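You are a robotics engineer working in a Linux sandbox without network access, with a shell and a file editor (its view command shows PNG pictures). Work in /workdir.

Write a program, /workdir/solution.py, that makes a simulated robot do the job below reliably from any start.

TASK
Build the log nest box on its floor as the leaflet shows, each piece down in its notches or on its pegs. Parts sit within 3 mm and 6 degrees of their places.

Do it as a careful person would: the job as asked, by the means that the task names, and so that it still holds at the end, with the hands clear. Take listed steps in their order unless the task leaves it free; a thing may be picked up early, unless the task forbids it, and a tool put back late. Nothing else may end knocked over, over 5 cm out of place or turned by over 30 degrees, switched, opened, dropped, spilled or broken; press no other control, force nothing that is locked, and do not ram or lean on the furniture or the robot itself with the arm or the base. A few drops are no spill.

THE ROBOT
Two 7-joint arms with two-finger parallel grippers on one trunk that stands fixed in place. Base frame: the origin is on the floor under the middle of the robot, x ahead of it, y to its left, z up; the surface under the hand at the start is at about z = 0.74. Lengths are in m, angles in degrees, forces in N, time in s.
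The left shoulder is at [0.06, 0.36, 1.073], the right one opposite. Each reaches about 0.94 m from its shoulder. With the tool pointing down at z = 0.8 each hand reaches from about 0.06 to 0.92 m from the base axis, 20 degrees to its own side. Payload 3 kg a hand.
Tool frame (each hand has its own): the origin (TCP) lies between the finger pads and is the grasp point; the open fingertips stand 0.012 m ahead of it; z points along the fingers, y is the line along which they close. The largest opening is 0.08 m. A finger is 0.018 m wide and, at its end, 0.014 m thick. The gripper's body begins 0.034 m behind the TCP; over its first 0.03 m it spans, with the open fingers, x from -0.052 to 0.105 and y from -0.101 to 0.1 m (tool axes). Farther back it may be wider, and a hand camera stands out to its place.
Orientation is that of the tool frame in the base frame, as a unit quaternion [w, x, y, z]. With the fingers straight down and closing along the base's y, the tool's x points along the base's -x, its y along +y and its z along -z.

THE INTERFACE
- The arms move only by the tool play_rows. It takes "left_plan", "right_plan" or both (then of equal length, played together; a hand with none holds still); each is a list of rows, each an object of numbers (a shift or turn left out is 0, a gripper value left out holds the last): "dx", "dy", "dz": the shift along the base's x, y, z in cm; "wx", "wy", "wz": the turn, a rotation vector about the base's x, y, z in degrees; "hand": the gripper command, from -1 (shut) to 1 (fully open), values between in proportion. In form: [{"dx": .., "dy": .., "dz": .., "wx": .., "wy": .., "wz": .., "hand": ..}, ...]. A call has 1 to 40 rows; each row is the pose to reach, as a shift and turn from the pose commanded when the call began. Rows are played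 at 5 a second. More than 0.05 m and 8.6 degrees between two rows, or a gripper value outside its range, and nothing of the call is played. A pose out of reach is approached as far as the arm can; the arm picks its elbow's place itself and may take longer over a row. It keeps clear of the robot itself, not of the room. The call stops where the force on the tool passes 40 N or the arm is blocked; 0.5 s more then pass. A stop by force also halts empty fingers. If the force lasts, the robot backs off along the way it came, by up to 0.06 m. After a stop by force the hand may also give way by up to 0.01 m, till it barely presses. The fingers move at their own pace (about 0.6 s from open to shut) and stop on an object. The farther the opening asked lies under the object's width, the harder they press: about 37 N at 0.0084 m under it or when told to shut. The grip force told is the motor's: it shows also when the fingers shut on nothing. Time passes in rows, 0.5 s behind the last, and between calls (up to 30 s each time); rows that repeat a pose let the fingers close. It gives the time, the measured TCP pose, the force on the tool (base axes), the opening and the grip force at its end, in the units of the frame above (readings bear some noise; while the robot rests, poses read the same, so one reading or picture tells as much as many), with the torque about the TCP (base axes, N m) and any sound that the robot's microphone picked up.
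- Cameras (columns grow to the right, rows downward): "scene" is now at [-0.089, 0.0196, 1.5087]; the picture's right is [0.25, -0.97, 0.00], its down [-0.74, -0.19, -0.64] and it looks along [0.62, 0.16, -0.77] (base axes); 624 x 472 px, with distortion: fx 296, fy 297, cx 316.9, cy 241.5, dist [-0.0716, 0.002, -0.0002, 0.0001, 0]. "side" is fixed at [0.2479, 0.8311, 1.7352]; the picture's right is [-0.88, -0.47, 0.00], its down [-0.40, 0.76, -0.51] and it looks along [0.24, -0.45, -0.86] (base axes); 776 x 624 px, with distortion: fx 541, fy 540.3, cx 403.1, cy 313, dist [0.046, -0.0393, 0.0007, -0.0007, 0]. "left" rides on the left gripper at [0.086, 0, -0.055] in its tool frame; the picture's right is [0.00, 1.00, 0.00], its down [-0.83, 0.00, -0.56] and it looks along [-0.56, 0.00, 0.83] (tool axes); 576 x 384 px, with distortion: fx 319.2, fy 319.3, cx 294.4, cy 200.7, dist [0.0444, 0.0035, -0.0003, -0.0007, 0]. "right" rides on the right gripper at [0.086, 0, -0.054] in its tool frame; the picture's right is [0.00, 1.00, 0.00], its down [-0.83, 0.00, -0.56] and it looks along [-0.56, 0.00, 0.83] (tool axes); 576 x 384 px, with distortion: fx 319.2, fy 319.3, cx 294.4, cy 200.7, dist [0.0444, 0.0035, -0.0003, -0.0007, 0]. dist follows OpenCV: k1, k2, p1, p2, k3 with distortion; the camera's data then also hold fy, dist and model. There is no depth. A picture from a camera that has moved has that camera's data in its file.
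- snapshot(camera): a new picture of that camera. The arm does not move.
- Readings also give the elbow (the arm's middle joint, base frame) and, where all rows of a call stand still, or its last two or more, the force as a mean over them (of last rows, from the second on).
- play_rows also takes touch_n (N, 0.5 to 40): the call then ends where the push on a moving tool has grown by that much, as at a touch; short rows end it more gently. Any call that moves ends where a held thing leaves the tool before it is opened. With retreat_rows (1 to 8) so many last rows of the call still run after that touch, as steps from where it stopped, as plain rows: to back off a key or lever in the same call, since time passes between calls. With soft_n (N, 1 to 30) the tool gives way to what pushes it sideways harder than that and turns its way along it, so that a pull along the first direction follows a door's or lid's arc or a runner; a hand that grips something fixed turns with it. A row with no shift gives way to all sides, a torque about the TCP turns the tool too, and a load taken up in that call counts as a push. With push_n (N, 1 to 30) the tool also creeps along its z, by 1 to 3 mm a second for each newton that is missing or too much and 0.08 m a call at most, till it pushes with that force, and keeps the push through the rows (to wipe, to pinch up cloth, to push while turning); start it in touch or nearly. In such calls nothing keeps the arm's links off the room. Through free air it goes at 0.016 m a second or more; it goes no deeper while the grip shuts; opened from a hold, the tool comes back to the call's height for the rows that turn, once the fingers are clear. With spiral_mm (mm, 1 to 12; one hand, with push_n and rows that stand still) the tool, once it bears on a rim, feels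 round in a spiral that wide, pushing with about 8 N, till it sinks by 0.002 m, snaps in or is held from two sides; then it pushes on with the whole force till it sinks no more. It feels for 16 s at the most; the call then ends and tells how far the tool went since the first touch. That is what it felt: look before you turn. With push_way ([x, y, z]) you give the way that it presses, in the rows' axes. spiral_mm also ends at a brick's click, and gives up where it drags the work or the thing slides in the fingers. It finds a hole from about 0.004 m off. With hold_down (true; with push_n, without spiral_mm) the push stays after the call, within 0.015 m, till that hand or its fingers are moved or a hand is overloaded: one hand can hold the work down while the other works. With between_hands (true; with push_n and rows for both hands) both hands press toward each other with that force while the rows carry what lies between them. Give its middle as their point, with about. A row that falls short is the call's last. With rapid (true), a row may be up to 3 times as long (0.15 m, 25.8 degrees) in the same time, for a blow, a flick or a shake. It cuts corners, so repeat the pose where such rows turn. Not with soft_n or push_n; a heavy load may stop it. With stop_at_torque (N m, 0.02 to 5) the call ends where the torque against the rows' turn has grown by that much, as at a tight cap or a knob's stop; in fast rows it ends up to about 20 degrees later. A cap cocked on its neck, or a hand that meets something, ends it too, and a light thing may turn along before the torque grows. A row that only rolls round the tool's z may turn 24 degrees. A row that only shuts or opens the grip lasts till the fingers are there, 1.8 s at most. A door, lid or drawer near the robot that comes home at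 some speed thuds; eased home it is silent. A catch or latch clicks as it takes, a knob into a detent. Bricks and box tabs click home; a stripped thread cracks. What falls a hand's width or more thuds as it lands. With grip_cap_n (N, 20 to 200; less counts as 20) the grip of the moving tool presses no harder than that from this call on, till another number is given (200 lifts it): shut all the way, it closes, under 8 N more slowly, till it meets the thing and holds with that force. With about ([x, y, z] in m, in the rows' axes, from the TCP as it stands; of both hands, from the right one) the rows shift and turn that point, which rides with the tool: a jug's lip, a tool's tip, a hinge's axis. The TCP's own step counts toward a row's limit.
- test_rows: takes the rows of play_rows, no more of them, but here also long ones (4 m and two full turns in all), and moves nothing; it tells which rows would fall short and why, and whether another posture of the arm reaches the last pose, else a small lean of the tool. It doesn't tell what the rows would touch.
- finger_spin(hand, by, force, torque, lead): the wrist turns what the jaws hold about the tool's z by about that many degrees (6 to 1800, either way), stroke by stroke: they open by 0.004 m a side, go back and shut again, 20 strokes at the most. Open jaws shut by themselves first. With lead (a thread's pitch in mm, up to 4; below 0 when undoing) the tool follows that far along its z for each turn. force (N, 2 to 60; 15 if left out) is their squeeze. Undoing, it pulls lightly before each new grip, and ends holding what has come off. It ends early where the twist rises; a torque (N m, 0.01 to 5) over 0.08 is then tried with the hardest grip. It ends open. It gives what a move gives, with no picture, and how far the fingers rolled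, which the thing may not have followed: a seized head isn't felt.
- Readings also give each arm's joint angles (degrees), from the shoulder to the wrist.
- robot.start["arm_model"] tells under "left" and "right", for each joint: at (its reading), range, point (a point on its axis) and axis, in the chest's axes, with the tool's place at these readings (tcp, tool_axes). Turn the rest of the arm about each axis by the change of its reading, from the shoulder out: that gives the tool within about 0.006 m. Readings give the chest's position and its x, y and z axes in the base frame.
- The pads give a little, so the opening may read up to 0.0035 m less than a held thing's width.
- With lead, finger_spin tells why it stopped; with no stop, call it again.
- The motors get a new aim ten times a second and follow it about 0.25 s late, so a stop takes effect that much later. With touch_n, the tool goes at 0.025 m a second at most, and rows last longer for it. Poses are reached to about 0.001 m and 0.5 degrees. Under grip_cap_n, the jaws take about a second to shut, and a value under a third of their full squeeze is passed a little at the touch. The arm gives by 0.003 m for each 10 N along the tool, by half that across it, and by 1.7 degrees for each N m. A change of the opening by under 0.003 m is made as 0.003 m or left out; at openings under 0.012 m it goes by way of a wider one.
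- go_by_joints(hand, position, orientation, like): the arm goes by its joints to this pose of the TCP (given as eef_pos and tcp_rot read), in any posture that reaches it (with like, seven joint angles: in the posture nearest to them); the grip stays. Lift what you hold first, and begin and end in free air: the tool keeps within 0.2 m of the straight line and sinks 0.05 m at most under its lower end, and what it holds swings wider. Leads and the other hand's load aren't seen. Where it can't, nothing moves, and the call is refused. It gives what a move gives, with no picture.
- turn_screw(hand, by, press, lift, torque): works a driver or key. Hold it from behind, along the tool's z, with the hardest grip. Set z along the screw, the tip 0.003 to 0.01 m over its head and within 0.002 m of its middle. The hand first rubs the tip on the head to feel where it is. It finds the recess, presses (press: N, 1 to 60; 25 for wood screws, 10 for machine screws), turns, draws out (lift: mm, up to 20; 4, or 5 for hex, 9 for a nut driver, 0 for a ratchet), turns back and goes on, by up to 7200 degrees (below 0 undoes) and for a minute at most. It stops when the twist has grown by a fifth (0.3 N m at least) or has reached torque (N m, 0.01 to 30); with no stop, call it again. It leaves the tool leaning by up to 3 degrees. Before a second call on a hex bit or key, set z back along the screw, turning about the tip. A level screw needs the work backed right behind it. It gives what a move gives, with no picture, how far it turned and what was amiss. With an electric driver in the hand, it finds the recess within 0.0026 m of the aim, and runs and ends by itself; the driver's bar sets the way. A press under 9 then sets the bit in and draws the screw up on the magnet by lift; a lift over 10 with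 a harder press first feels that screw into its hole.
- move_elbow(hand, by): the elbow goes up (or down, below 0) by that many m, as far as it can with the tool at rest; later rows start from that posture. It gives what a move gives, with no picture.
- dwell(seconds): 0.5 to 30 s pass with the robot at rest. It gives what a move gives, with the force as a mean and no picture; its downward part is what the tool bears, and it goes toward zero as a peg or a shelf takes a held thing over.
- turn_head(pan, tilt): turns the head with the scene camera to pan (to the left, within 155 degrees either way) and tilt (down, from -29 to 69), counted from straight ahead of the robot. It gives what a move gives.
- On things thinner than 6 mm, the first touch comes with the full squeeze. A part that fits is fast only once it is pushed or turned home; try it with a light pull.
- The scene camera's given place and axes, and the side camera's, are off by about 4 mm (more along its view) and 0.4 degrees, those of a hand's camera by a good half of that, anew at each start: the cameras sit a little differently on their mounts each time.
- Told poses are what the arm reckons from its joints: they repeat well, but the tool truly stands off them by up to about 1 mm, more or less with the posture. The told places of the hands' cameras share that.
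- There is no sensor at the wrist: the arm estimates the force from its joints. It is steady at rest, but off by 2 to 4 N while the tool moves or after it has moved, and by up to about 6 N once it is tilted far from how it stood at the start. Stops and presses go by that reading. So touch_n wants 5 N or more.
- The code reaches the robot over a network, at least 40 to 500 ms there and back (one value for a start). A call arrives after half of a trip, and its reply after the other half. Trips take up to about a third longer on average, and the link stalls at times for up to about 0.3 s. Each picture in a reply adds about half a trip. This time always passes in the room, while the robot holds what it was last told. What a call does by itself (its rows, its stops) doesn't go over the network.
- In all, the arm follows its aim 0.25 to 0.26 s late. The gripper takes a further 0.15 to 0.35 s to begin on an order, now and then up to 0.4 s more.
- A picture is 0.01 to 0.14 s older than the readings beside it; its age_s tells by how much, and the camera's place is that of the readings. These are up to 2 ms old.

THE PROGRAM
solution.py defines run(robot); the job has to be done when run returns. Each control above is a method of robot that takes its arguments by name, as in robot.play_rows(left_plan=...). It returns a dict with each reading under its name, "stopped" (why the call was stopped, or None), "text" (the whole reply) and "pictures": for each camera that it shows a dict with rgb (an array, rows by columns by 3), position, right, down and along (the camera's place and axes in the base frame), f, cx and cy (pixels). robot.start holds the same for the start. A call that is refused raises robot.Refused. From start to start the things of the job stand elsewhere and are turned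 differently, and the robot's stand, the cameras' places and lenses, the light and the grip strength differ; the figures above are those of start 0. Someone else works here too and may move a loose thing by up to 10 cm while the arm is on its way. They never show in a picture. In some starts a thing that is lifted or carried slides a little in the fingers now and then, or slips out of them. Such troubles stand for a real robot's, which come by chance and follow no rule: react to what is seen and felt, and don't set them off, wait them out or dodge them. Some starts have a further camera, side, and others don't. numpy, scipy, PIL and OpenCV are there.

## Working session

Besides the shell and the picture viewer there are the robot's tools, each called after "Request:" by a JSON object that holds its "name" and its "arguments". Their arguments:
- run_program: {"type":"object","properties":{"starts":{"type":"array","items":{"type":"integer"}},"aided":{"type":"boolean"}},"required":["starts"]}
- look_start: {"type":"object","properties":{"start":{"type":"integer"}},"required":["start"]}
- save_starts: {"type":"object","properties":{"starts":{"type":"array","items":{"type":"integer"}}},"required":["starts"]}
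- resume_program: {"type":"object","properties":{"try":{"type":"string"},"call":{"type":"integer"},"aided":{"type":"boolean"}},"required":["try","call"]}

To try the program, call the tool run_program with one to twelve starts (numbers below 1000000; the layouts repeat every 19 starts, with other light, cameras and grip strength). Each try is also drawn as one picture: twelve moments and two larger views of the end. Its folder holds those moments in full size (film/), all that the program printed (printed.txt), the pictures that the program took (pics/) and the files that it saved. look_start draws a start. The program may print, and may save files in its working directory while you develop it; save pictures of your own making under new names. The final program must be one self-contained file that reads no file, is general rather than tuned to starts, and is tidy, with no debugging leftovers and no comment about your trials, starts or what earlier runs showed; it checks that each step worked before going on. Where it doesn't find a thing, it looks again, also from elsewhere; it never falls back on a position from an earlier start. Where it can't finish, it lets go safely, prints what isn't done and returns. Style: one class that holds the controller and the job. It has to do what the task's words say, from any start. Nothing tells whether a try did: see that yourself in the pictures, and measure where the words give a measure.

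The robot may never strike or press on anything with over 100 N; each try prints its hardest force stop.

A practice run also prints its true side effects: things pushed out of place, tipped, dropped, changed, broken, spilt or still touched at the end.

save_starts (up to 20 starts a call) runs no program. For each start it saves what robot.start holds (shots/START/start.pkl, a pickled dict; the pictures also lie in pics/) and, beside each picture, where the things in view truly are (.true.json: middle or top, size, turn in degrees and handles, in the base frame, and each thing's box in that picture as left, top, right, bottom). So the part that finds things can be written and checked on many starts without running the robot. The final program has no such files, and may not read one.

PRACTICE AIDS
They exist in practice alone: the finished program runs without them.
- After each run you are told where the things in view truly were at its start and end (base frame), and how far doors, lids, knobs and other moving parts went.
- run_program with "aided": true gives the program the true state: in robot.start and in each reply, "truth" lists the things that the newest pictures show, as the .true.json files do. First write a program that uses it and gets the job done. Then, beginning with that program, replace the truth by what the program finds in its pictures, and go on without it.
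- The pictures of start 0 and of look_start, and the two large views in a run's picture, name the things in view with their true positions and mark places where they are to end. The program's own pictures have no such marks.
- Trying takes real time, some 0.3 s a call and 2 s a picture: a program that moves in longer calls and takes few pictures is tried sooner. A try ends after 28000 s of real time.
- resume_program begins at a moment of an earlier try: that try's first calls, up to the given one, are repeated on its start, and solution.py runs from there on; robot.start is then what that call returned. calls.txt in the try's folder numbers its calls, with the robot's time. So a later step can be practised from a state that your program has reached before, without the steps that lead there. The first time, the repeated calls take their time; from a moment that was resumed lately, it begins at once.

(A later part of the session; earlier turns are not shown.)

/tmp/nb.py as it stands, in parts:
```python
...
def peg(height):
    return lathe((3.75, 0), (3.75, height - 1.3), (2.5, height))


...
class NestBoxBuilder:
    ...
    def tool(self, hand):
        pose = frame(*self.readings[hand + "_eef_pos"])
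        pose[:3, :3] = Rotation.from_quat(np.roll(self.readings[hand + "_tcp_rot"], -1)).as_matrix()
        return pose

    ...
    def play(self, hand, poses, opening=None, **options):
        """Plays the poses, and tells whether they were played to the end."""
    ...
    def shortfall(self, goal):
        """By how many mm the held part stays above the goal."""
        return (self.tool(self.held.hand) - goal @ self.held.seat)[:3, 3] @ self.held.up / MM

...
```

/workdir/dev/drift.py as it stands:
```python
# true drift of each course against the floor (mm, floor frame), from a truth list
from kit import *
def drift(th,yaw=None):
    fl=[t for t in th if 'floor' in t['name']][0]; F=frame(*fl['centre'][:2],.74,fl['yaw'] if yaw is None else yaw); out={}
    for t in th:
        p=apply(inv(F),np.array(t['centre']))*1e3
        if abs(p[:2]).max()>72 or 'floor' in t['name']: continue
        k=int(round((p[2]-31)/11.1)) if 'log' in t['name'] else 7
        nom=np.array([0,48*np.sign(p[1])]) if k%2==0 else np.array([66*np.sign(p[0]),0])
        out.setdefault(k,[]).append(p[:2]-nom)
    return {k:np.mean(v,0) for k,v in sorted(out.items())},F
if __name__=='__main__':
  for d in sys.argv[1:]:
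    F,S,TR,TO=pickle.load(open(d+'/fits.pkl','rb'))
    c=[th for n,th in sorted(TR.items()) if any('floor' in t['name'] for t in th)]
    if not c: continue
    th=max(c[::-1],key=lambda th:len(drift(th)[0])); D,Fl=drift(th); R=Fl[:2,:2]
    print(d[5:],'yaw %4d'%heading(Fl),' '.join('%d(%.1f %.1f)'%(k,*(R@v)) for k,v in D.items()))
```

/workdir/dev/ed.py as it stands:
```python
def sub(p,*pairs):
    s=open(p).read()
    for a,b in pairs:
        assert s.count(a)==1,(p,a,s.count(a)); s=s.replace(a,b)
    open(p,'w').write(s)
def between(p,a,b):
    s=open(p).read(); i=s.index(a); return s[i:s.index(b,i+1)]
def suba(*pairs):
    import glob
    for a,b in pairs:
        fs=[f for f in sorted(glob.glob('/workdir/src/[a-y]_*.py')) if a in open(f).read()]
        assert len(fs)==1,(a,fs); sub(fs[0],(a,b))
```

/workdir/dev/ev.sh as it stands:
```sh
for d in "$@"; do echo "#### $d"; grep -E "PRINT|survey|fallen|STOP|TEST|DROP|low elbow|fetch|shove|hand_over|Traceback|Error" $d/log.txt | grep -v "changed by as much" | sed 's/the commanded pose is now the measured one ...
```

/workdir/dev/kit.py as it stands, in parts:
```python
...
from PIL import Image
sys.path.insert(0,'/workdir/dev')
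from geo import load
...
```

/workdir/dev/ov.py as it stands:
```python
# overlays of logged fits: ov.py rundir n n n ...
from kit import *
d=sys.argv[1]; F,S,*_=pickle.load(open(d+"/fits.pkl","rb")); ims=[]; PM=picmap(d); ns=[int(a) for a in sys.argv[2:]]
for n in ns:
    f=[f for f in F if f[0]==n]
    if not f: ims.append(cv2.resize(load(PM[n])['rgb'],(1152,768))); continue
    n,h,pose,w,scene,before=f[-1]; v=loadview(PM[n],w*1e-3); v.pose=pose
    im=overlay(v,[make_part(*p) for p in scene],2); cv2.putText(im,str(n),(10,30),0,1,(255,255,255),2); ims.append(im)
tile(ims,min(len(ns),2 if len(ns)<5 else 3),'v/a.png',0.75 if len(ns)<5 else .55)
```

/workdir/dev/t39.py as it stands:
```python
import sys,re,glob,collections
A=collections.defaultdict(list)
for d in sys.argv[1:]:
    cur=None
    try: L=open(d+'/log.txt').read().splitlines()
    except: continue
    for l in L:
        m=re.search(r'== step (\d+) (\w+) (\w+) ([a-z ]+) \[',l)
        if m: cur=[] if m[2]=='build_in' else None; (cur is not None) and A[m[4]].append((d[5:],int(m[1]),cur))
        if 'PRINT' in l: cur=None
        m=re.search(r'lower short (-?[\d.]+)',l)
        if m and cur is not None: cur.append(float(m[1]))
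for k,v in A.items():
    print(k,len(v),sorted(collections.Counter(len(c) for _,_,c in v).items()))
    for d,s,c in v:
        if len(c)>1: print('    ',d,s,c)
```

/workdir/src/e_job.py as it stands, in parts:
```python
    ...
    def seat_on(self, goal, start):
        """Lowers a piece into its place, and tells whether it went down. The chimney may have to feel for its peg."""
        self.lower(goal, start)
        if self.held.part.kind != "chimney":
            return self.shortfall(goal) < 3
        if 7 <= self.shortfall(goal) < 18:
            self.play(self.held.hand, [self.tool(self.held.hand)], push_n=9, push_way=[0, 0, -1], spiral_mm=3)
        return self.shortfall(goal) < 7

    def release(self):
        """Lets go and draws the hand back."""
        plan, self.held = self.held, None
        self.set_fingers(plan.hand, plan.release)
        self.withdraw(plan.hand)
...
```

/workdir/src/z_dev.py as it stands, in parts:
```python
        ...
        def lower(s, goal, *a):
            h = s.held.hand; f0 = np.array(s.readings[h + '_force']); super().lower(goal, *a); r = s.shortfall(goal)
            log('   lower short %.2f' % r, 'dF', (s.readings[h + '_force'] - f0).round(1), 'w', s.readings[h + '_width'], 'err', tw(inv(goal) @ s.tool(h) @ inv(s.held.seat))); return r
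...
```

```bash
cd /workdir; cat dev/ends.py; python dev/ends.py runs/042_*; python dev/t39.py runs/042*; grep -h "seat" runs/042*/log.txt | cut -c1-220; cat dev/t25.py
```

```text
# the program's own last close picture of each run, with the model drawn at the nominal places
from kit import *
ims=[]
for d in sys.argv[1:]:
    fs=sorted(glob.glob(d+'/pics/*.png'),key=lambda f:int(os.path.basename(f).split('_')[0]))
    a=cv2.resize(np.array(Image.open(fs[-1]).convert('RGB')),(576,384)); b=np.array(Image.open(sorted(glob.glob(d+'/film/*.png'))[-1]).convert('RGB'))
    b=cv2.resize(b,(int(b.shape[1]*384/b.shape[0]),384)); b=cv2.resize(b,(512,384))
    im=np.hstack([a,b]); cv2.putText(im,d.split('/')[-1],(8,22),0,.7,(255,255,255),2); ims.append(im)
tile(ims,2,'v/a.png',.85)
long log 102 [(0, 6), (1, 96)]
short log 77 [(0, 5), (1, 71), (2, 1)]
     042_start77 11 [4.76, 0.76]
gable 24 [(1, 23), (2, 1)]
     042_start74 16 [3.51, -0.1]
ridge 13 [(0, 1), (1, 10), (2, 2)]
     042_start777777 17 [5.56, 0.75]
     042_start79 17 [7.28, 1.08]
roof 26 [(0, 2), (1, 24)]
chimney 12 [(1, 12)]
[563 1322s]    seat True -3.45 stopped in row 2 (right hand): it sank and bears again, or is held from two sides; the commanded pose is now the measured one ['the right tool went since the first touch: [-0.0008, 0.002, -
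[386 770s]    seat True -0.31 None []
[449 980s]    seat True -1.77 None ['the left tool went since the first touch: [-0.0021, -0.0012, -0.0002]']
[430 962s]    seat True -0.43 None []
[426 924s]    seat True 0.38 None []
[386 862s]    seat True -0.14 None []
[425 890s]    seat True -0.06 None []
[491 1064s]    seat True -0.61 None []
[430 878s]    seat True 0.06 stopped in row 2 (left hand): it sank and bears again, or is held from two sides; the commanded pose is now the measured one ['the left tool went since the first touch: [-0.0001, -0.0002, -0.
[419 847s]    seat True 0.13 None []
[389 846s]    seat True -0.60 None []
[478 984s]    seat True -0.15 stopped in row 2 (right hand): it sank and bears again, or is held from two sides; the commanded pose is now the measured one ['the right tool went since the first touch: [-0.0007, -0.0003, 
# offsets of the upper parts against the floor in the last views (mm, floor frame)
from kit import *
from drift import drift
for d in sys.argv[1:]:
    F,S,TR,TO=pickle.load(open(d+'/fits.pkl','rb')); PM=picmap(d)
    fs=[f for f in F if isinstance(f[5],str) and sum(k=='chimney' and p[2,3]>.9 for k,p in f[4])]
    V=[]
    for n,h,pose,w,scene,_ in fs:
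        v=loadview(PM[n],w*1e-3); v.pose=pose; V.append(v)
    sc=[make_part(*p) for p in fs[0][4]]; H=sc[:21]
    fit(V,[(H,HOUSE)],sc,(5,3,2,2))
    fit(V,[(H[:5],PLAY)]+[([p],IN_PLACE) for p in H[13:]],sc,(4,3,2,2,2))
    print(d,len(V),'views; floor yaw %.0f'%heading(H[0].pose), 'floor agr %.2f %d'%agreement(V,H[0],sc))
    for p,(k,pl) in zip(H[13:],STEPS[12:]):
        mid=(p.shape.low+p.shape.high)/2
        e=(apply(inv(H[0].pose)@p.pose,mid)-apply(pl,mid))*1e3
        a=np.degrees(np.arccos(np.clip((inv(H[0].pose)@p.pose)[:3,2]@pl[:3,2],-1,1)))
        print('   %-9s'%k,e.round(1),'|%.1f|'%norm(e),'ang %.1f tilt %.1f'%(apart(inv(H[0].pose)@p.pose,pl)[1],a),'agr %.2f %d'%agreement(V,p,sc))
    c=[th for n,th in sorted(TR.items()) if any('floor' in t['name'] for t in th)]
    if c:
        th=max(c[::-1],key=lambda th:len(drift(th)[0])); D,Fl=drift(th); R=H[0].pose[:2,:2].T@Fl[:2,:2]
        print('   truth',' '.join('%d(%.1f %.1f)'%(k,*(R@v)) for k,v in D.items() if k>4))
```

View /workdir/v/a.png

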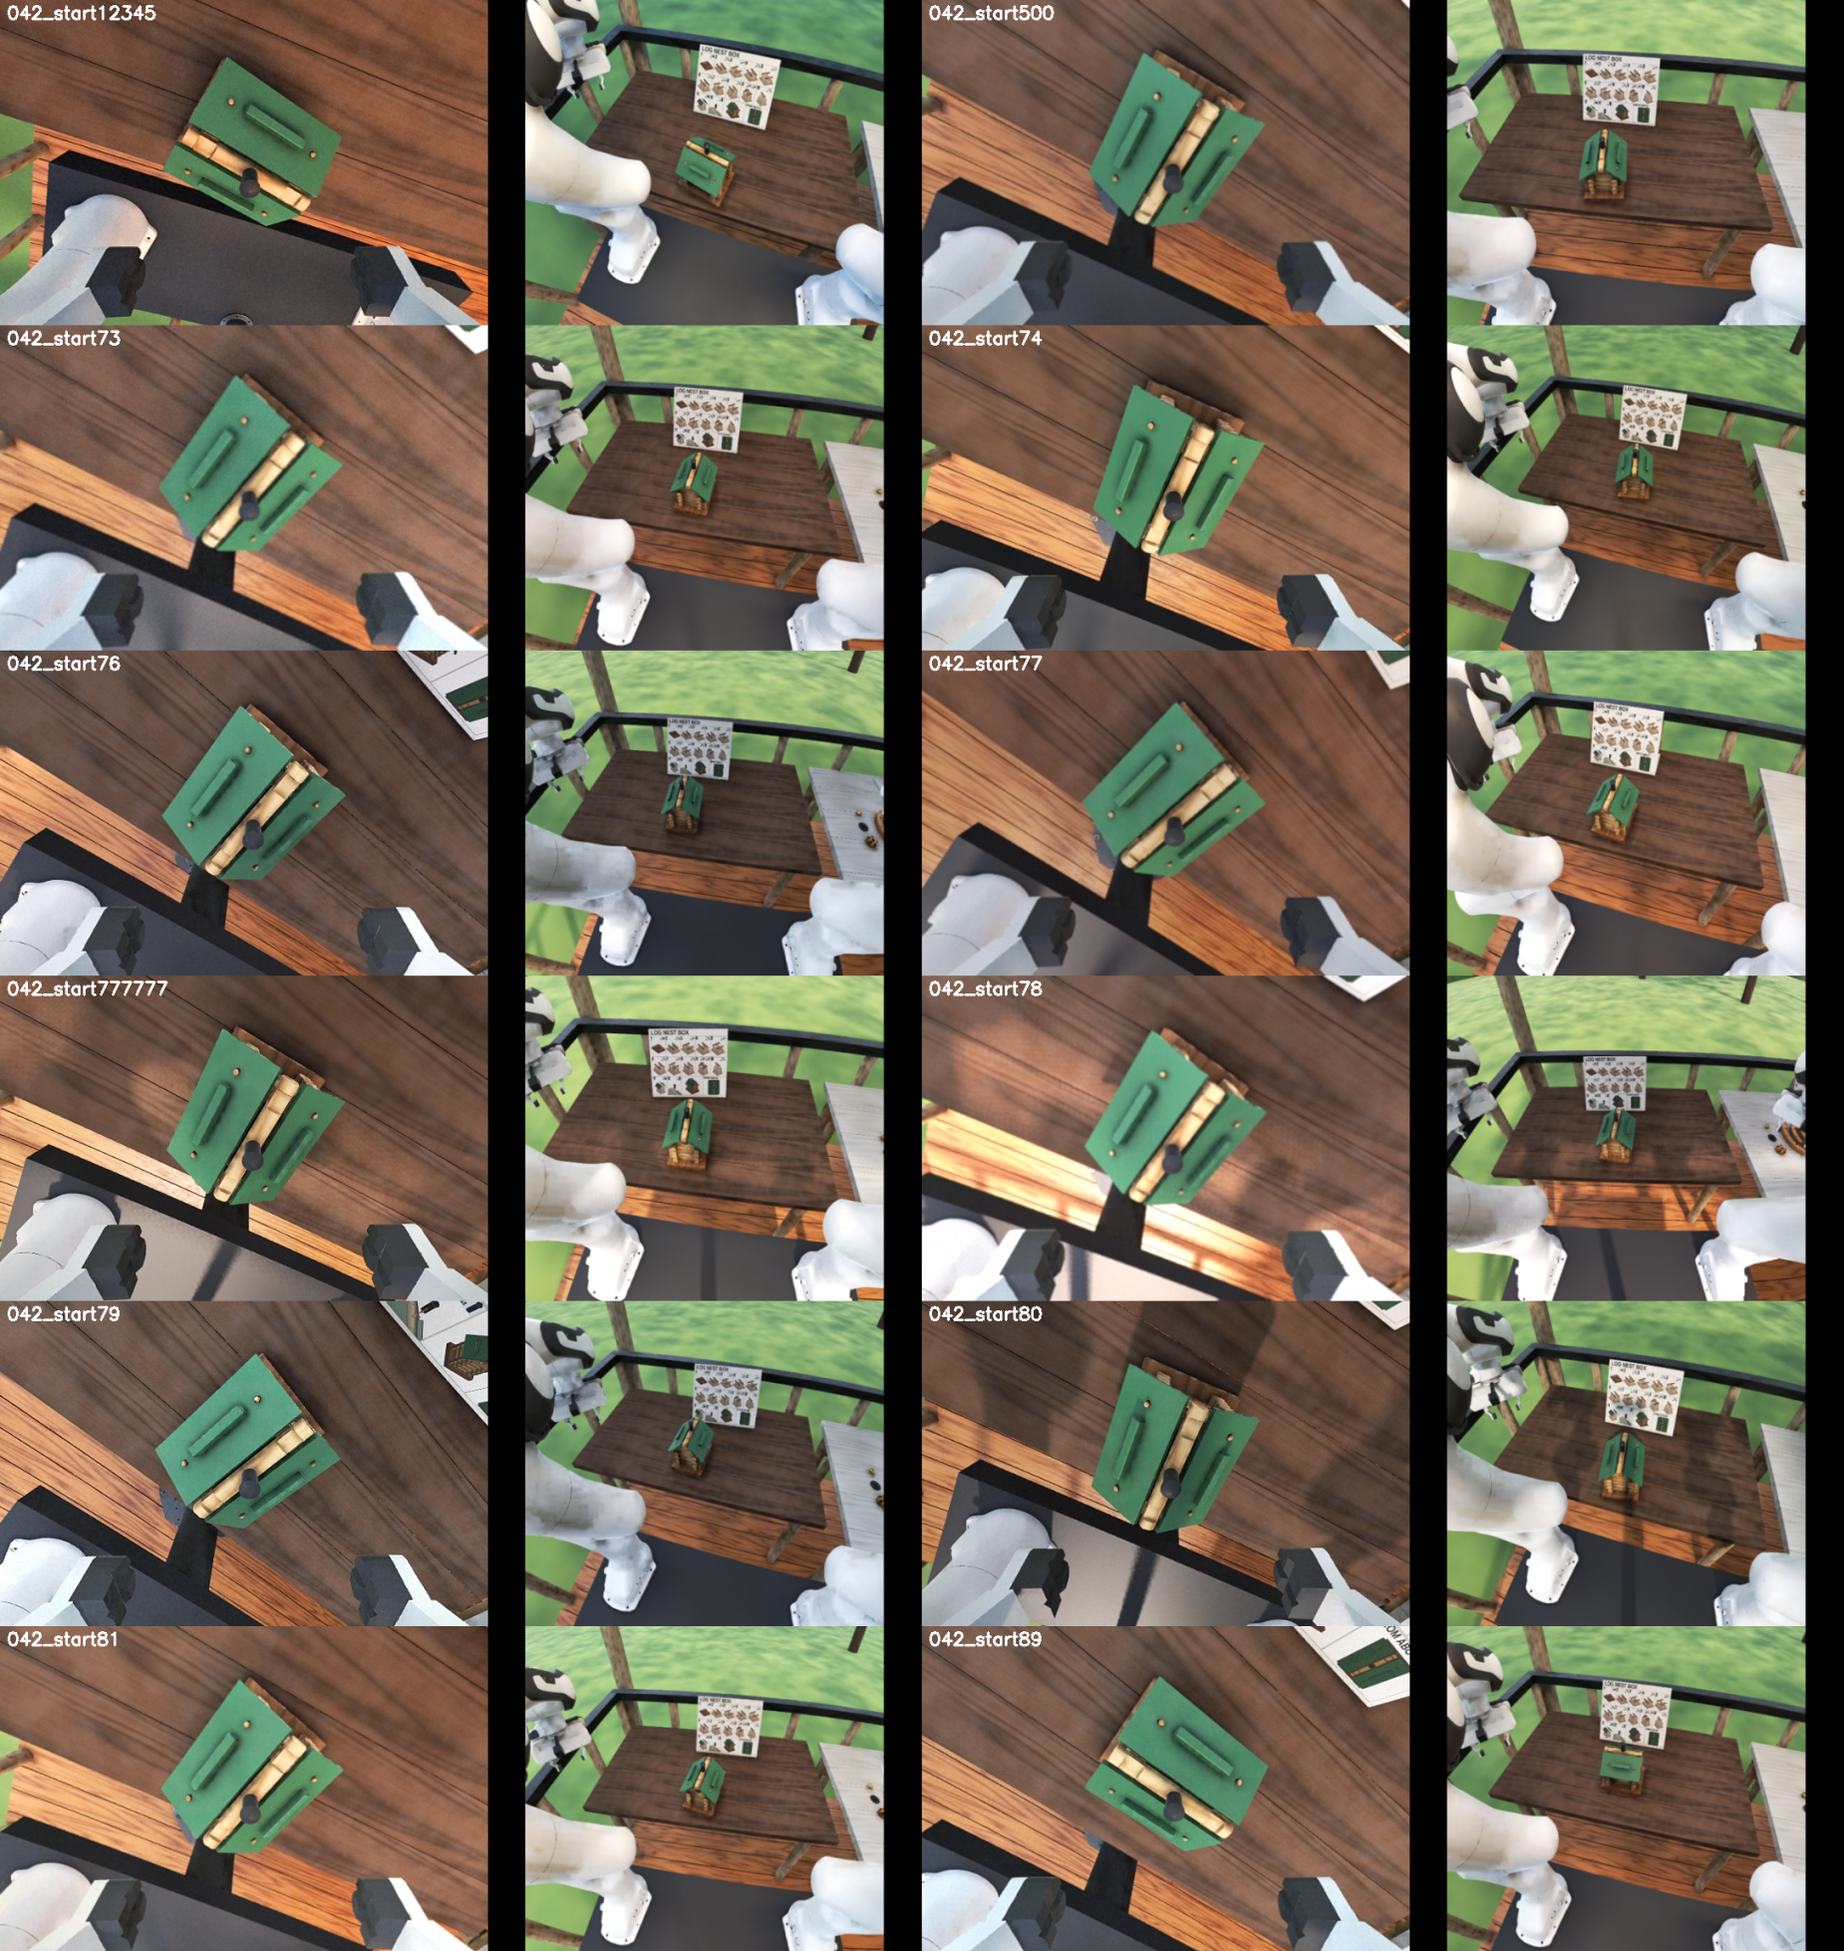

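```bash
cd /workdir; for d in runs/042_*; do python dev/t25.py $d 2>&1 | awk 'NR==1{printf "%s  ",$1} NR>1{match($0,/\|[0-9.]+\|/); printf "%s ",substr($0,RSTART+1,RLENGTH-2)} END{print ""}'; done; python dev/t25.py runs/042_start73 runs/042_start12345;  for s in 73 12345 78 777777; do awk '/step 20/{p=1} p' runs/042_start$s/log.txt | grep -E "lower|seat|chimney" | cut -c1-260; done
```

```text
runs/042_start12345  0.5 0.6 1.3 1.3 0.4 0.5 0.8 0.6 
runs/042_start500  1.2 1.4 1.3 1.2 0.5 1.1 1.6 0.6 
runs/042_start73  1.4 1.3 2.0 1.9 1.0 1.2 1.0 1.2 
runs/042_start74  1.4 1.0 2.4 1.9 1.2 1.0 1.6 1.8 
runs/042_start76  0.6 0.6 2.0 1.2 0.9 1.1 0.5 1.5 
runs/042_start77  1.0 2.3 2.1 2.2 1.0 0.6 1.3 1.3 
runs/042_start777777  1.0 1.6 1.2 1.1 0.6 1.2 1.1 0.9 
runs/042_start78  0.7 0.4 1.1 1.1 0.7 0.7 1.5 0.6 
runs/042_start79  0.3 0.8 1.6 1.4 0.8 0.5 1.3 1.5 
runs/042_start80  0.9 0.2 1.4 1.0 0.4 0.9 0.3 0.9 
runs/042_start81  0.9 1.0 1.5 2.1 1.4 1.0 1.4 1.5 
runs/042_start89  0.5 0.4 1.2 1.3 0.4 1.0 0.3 0.5 
runs/042_start73 4 views; floor yaw 174 floor agr 0.85 270
   long log  [-1.   1.   0.2] |1.4| ang 0.5 tilt 0.3 agr 0.49 17
   long log  [-1.1 -0.5 -0.3] |1.3| ang 0.5 tilt 0.5 agr 0.80 41
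   gable     [-0.3  1.1 -1.6] |2.0| ang 0.3 tilt 0.3 agr 0.60 153
   gable     [-0.3  1.1 -1.4] |1.9| ang 1.0 tilt 1.0 agr 0.56 160
   ridge     [0.4 0.7 0.5] |1.0| ang 0.2 tilt 0.2 agr 0.78 573
   roof      [-0.8  0.8 -0.2] |1.2| ang 0.4 tilt 0.4 agr 0.73 1008
   roof      [-0.5  0.5  0.7] |1.0| ang 0.4 tilt 0.4 agr 0.80 909
   chimney   [ 0.   1.1 -0.5] |1.2| ang 0.8 tilt 0.8 agr 0.87 147
runs/042_start12345 4 views; floor yaw 77 floor agr 0.90 183
   long log  [ 0.5 -0.2  0.2] |0.5| ang 0.4 tilt 0.2 agr 0.70 12
   long log  [ 0.6 -0.   0. ] |0.6| ang 0.2 tilt 0.1 agr 0.86 8
   gable     [ 0.5  0.3 -1.2] |1.3| ang 0.4 tilt 0.3 agr 0.82 125
   gable     [ 0.7  0.4 -1. ] |1.3| ang 0.4 tilt 0.4 agr 0.89 138
   ridge     [ 0.3 -0.1 -0.2] |0.4| ang 0.4 tilt 0.4 agr 0.86 572
   roof      [ 0.5 -0.   0. ] |0.5| ang 0.2 tilt 0.2 agr 0.85 869
   roof      [ 0.6  0.5 -0.1] |0.8| ang 0.3 tilt 0.3 agr 0.85 981
   chimney   [-0.3 -0.2 -0.4] |0.6| ang 0.3 tilt 0.2 agr 0.94 156
[437 939s] == step 20 build_in left chimney [ 0.371 -0.172] -> [0.517 0.17 ] cost 6.5 open 36 grip [ 0.  0. 19.  0.  0.  0.] 1s
[439 943s]    fit chimney [-1.3  0.8 -0.1  0.   0.   0.3] like 0.73 agr 0.73 amt 82 
[445 957s]    search chimney [-1.6  1.1  1.   0.6  1.4 -0.3] agr 0.97
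[447 959s]    search chimney [ 0.6  0.1 -1.6 -0.1  0.3  0. ] agr 0.69
[448 962s]    lower short 10.33 dF [0.2 0.9 0.7] w 0.0198 err [ 0.6 -0.6 10.3  0.2  0.2  0.1]
[449 980s]    seat True -1.77 None ['the left tool went since the first touch: [-0.0021, -0.0012, -0.0002]']
[452 984s]    fit chimney [-0.9 -1.4 -1.  -0.3 -0.1 -0.1] like 0.74 agr 0.74 amt 74 
[551 1292s] == step 20 build_in right chimney [ 0.588 -0.06 ] -> [0.355 0.156] cost 6.6 open 36 grip [ 0.  0. 19.  0.  0.  0.] 1s
[553 1297s]    fit chimney [ 0.3 -0.1  0.1  0.   0.   0.6] like 0.83 agr 0.83 amt 78 
[559 1311s]    search chimney [ 3.9 -1.  -5.5  0.3  0.9  0.1] agr 0.55
[561 1314s]    search chimney [ 2.5 -0.7 -2.8  0.6 -2.2 -0.3] agr 0.56
[562 1318s]    lower short 10.15 dF [-0.2 -0.4  0.3] w 0.0197 err [-0.  -0.6 10.2  0.1 -0.1 -0.2]
[563 1322s]    seat True -3.45 stopped in row 2 (right hand): it sank and bears again, or is held from two sides; the commanded pose is now the measured one ['the right tool went since the first touch: [-0.0008, 0.002, -0.0138]']
[566 1326s]    fit chimney [-0.6  0.1 -1.   0.1 -0.1  0. ] like 0.76 agr 0.76 amt 71 
[480 1040s] == step 20 build_in left chimney [ 0.406 -0.169] -> [0.574 0.088] cost 6.6 open 36 grip [ 0.  0. 19.  0.  0.  0.] 1s
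[482 1045s]    fit chimney [ 0.3 -0.2  0.1  0.   0.   0.1] like 0.69 agr 0.69 amt 82 
[488 1058s]    search chimney [ 1.4  0.1  0.7 -0.   0.2  0. ] agr 0.95
[490 1060s]    search chimney [ 1.2  0.1  0.6 -0.   0.3 -0. ] agr 1.00
[491 1064s]    lower short -0.61 dF [-1.5 -0.1  1.8] w 0.0197 err [ 0.8 -0.2 -0.6  0.2  0.3 -0.2]
[491 1064s]    seat True -0.61 None []
[494 1068s]    fit chimney [-0.4  0.9 -1.   0.2 -0.   0.1] like 0.73 agr 0.73 amt 77 
[414 866s] == step 20 build_in right chimney [ 0.715 -0.175] -> [0.472 0.168] cost 6.8 open 36 grip [ 0.  0. 19.  0.  0.  0.] 1s
[416 871s]    fit chimney [-0.3  0.5  0.   0.  -0.   0.1] like 0.68 agr 0.68 amt 77 
[422 884s]    search chimney [ 1.4  0.1 -1.1 -0.1  1.  -0. ] agr 0.52
[424 886s]    search chimney [-0.1  1.4  0.3  0.5 -0.1 -0.3] agr 0.56
[425 890s]    lower short -0.06 dF [ 0.3  0.7 -0.8] w 0.0196 err [-0.3  0.1 -0.1  0.  -0.   0.1]
[425 890s]    seat True -0.06 None []
[428 894s]    fit chimney [ 0.3 -0.1 -0.3  0.1 -0.1 -0. ] like 0.83 agr 0.83 amt 72 
```

```bash
cd /workdir; cat > /tmp/e3.py <<'E'
import sys; sys.path.insert(0,'/workdir/dev')
from ed import *
suba(('''        """Lowers a piece into its place, and tells whether it went down. The chimney may have to feel for its peg."""
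        self.lower(goal, start)
        if self.held.part.kind != "chimney":
            return self.shortfall(goal) < 3
        if 7 <= self.shortfall(goal) < 18:
            self.play(self.held.hand, [self.tool(self.held.hand)], push_n=9, push_way=[0, 0, -1], spiral_mm=3)
''','''        """Lowers a piece into its place, and tells whether it went down.

        A chimney that stops on its peg is pressed lightly, and failing that feels round for the hole.
        """
        hand = self.held.hand
        self.lower(goal, start)
        if self.held.part.kind != "chimney":
            return self.shortfall(goal) < 3
        for search in ({}, {"spiral_mm": 3}):
            if 7 <= self.shortfall(goal) < 18:
                self.play(hand, [self.tool(hand)] * 9, push_n=9, push_way=[0, 0, -1], **search)
'''))
E
python /tmp/e3.py; grep -B7 -A9 "PRINT Piece 3: the short log does not sit" runs/042_start80/log.txt | cut -c1-200; echo; grep -B6 -A9 "PRINT Piece 1: the long log does not sit" runs/042_start74/log.txt | cut -c1-200; echo; grep -B4 -A4 "did not close" runs/042_start78/log.txt | cut -c1-200; bash dev/ev.sh runs/042_start12345 runs/042_start777777
```

```text
[65 138s]    fit floor [-0.  -0.2 -0.2 -0.  -0.  -0.1] like 0.82 agr 0.85 amt 205 
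[66 142s]    lower short 0.68 dF [-2.4  0.9  2.2] w 0.0211 err [ 0.1  0.1  0.7 -0.2  0.1  0.3]
[69 146s]    fit floor [ 0.3  0.2 -0.  -0.   0.  -0. ] like 0.76 agr 0.80 amt 687 
[69 146s]    fit long log [ 0.3  0.3  0.9 -0.3  0.3  0.2] like 0.77 agr 0.80 amt 285 rolled 0.66
[71 153s] == step 3 build_in right short log [0.611 0.02 ] -> [0.367 0.172] cost 6.7 open 38 grip [-3.   0.   4.5  0.   0.   0. ] 4s
[73 159s]    fit short log [ 0.6  0.2  0.  -0.  -0.  -0. ] like 0.84 agr 0.84 amt 275 rolled 0.61
[79 171s]    search short log [ 0.5 -0.5  0.6  0.1  0.9  0.3] agr 0.30
[79 171s] PRINT Piece 3: the short log does not sit in the fingers as it should.
[82 175s]    search short log [ 0.7  0.1 -0.1 -0.   1.6 -0.3] agr 0.37
[84 181s]    lower short 0.33 dF [-1.7 -0.1  2.5] w 0.0216 err [0.4 0.7 0.3 0.3 0.4 0.1]
[87 185s]    fit short log [ 1.  -0.2  0.2 -0.   0.   0.1] like 0.35 agr 0.37 amt 275 rolled 0.30
[87 185s] PRINT Piece 3: the short log does not lie as expected.
[117 226s] survey from 87 house 2 {'roof': 2, 'long log': 6, 'chimney': 1, 'gable': 2, 'ridge': 1, 'short log': 6} [0.86 0.87 0.87 0.88] 17s
[119 249s] == step 3 build_in left short log [ 0.342 -0.037] -> [0.366 0.171] cost 7.0 open 38 grip [-3.   0.   4.5  0.   0.   0. ] 4s
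[121 254s]    fit short log [ 0.   0.2 -0.1  0.   0.  -0. ] like 0.90 agr 0.91 amt 272 rolled 0.68
[127 266s]    search short log [-0.1  0.8 -0.5 -0.2  0.3 -0.6] agr 0.79
[127 266s]    fit floor [ 0.5 -0.1 -0.2  0.  -0.  -0.1] like 0.73 agr 0.81 amt 486 

[39 88s] survey from 0 house 0 {'chimney': 1, 'roof': 2, 'gable': 2, 'long log': 8, 'short log': 6, 'ridge': 1} [0.75 0.78 0.81 0.81] 22s
[40 88s] == step 1 build_in left long log [0.584 0.335] -> [0.575 0.073] cost 7.1 open 38 grip [-18.    0.    4.5   0.    0.    0. ] 4s
[42 98s]    fit long log [-0.1 -0.1  0.1 -0.   0.  -0.1] like 0.89 agr 0.90 amt 288 rolled 0.67
[48 111s]    search long log [-0.7 -0.2 -5.1  0.1  0.7  0.2] agr 0.35
[48 111s]    fit floor [ 0.5  0.7 -0.4 -0.   0.  -0. ] like 0.71 agr 0.72 amt 351 
[50 114s]    search long log [-1.1  0.7  0.5 -0.1  0.8 -0.7] agr 0.26
[50 114s] PRINT Piece 1: the long log does not sit in the fingers as it should.
[53 120s]    search long log [ 1.3  0.2  0.3 -0.   1.8 -0.1] agr 0.28
[55 126s]    lower short 0.97 dF [-0.1  2.7  5.9] w 0.0218 err [ 0.  -0.   0.9  0.   0.3 -0.2]
[58 130s]    fit long log [ 5.4 -0.1  0.4  0.   0.  -0.4] like 0.53 agr 0.56 amt 283 rolled 0.43
[58 130s] PRINT Piece 1: the long log does not lie as expected.
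[74 156s] UNWIND left [-20.6, -21.1, -19.6, 135.9, -5.8, 80.0, 5.8]
[88 173s] survey from 58 house 0 {'chimney': 1, 'roof': 2, 'gable': 2, 'long log': 8, 'short log': 6, 'ridge': 1} [0.78 0.8  0.81 0.81] 20s
[90 199s] == step 1 build_in left long log [0.646 0.33 ] -> [0.575 0.073] cost 6.8 open 38 grip [-18.    0.    4.5   0.    0.    0. ] 4s
[92 203s]    fit long log [ 0.3 -0.1  0.1 -0.   0.  -0.1] like 0.89 agr 0.91 amt 288 rolled 0.65
[98 217s]    search long log [-0.7  0.6 -0.2 -0.1  0.3 -0.6] agr 0.65

[84 194s]    fit floor [-0.2 -0.1  0.  -0.  -0.   0.1] like 0.56 agr 0.75 amt 657 
[84 194s]    fit short log [-1.3  0.3  2.1  0.5  0.8  0. ] like 0.79 agr 0.80 amt 279 rolled 0.61
[86 200s] == step 4 build_in right short log [ 0.481 -0.073] -> [0.508 0.095] cost 6.2 open 38 grip [-3.   0.   4.5  0.   0.   0. ] 1s
[88 205s]    fit short log [ 0.3  0.6  0.  -0.   0.  -0.1] like 0.86 agr 0.87 amt 272 rolled 0.63
[91 213s] PRINT Piece 4: the right fingers did not close on their part.
[133 303s] survey from 93 house 3 {'roof': 2, 'short log': 5, 'gable': 2, 'long log': 6, 'ridge': 1, 'chimney': 1} [0.74 0.75 0.79 0.81] 18s
[135 312s] UNWIND right [-20.6, -20.8, -19.6, 135.6, -5.8, 80.3, 5.7]
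[136 312s] == step 4 build_in right short log [ 0.471 -0.127] -> [0.508 0.095] cost 6.9 open 38 grip [-3.   0.   4.5  0.   0.   0. ] 2s
[138 316s]    fit short log [ 0.3  0.3 -0.2  0.   0.   0.2] like 0.84 agr 0.85 amt 272 rolled 0.62
#### runs/042_start12345
[39 95s] survey house 0 [0.79 0.8 0.8 0.82] 19s
[43 113s] PRINT Piece 1: the left hand met something.
[74 164s] survey house 0 [0.8 0.8 0.81 0.81] 17s
[75 164s] TEST right hand would fall short: row 8 (row 8: the arm would meet the other arm; short by 0.021 m and 1.0 degrees; another posture of the arm reaches the last pose)
[155 379s] == step 6 fetch left long log [0.373 0.437] -> [0.6 0.476] cost 5.5 open 29 grip [-18. 0. 4.5 0. 0. 0. ] 2s
[378 929s] STOP right stopped in row 8 (right hand): the held thing left the tool; [0.67, -0.1532, 0.8428] [-2.4, 2.5, -0.1] 0.0 {}
[378 929s] PRINT Piece 17: the ridge left the fingers.
[410 982s] survey house 16 [0.75 0.87 0.91 0.93] 10s
[410 982s] fallen ridge [ 662.1 -140.1 752.4 -27.5 -26.8 86. ] askew 0.75
[411 982s] == step 17 fetch right ridge [ 0.662 -0.14 ] -> [ 0.528 -0.124] cost 19.4 open 29 grip [-18. -2.6 9. 16. 0. 0. ] 1s
[446 1070s] STOP right stopped in row 6 (right hand): the held thing left the tool; [0.5575, 0.1544, 0.8243] [1.4, -0.3, 1.8] 0.0 {}
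[446 1070s] PRINT Piece 18: the roof left the fingers.
[478 1124s] survey house 17 [0.87 0.92 0.92] 8s
[501 1188s] STOP left stopped in row 8 (left hand): the held thing left the tool; [0.3859, 0.6819, 0.8297] [0.3, -2.2, -1.2] 0.0 {}
[501 1188s] PRINT Piece 19: the roof left the fingers.
[532 1237s] survey house 18 [0.86 0.94] 8s
[563 1322s] STOP right stopped in row 2 (right hand): it sank and bears again, or is held from two sides; [0.3541, 0.1573, 0.9311] [2.3, -0.1, 4.1] 0.0197 {}
[576 1355s] PRINT The nest box is built.
#### runs/042_start777777
[39 84s] survey house 0 [0.83 0.84 0.84 0.86] 19s
[90 208s] PRINT Piece 4: the left hand met something.
[121 250s] survey house 3 [0.79 0.83 0.83 0.84] 16s
[295 622s] == step 14 fetch left long log [0.691 0.417] -> [0.552 0.38 ] cost 13.6 open 38 grip [-85. 0. 4.5 0. 0. 0. ] 2s
[438 919s] PRINT The nest box is built.
```

```bash
cd /workdir; python dev/ov.py runs/042_start80 73 79 82 87; cp v/a.png v/b.png; python dev/ov.py runs/042_start74 42 48 50 58
```

```text
(no output)
```

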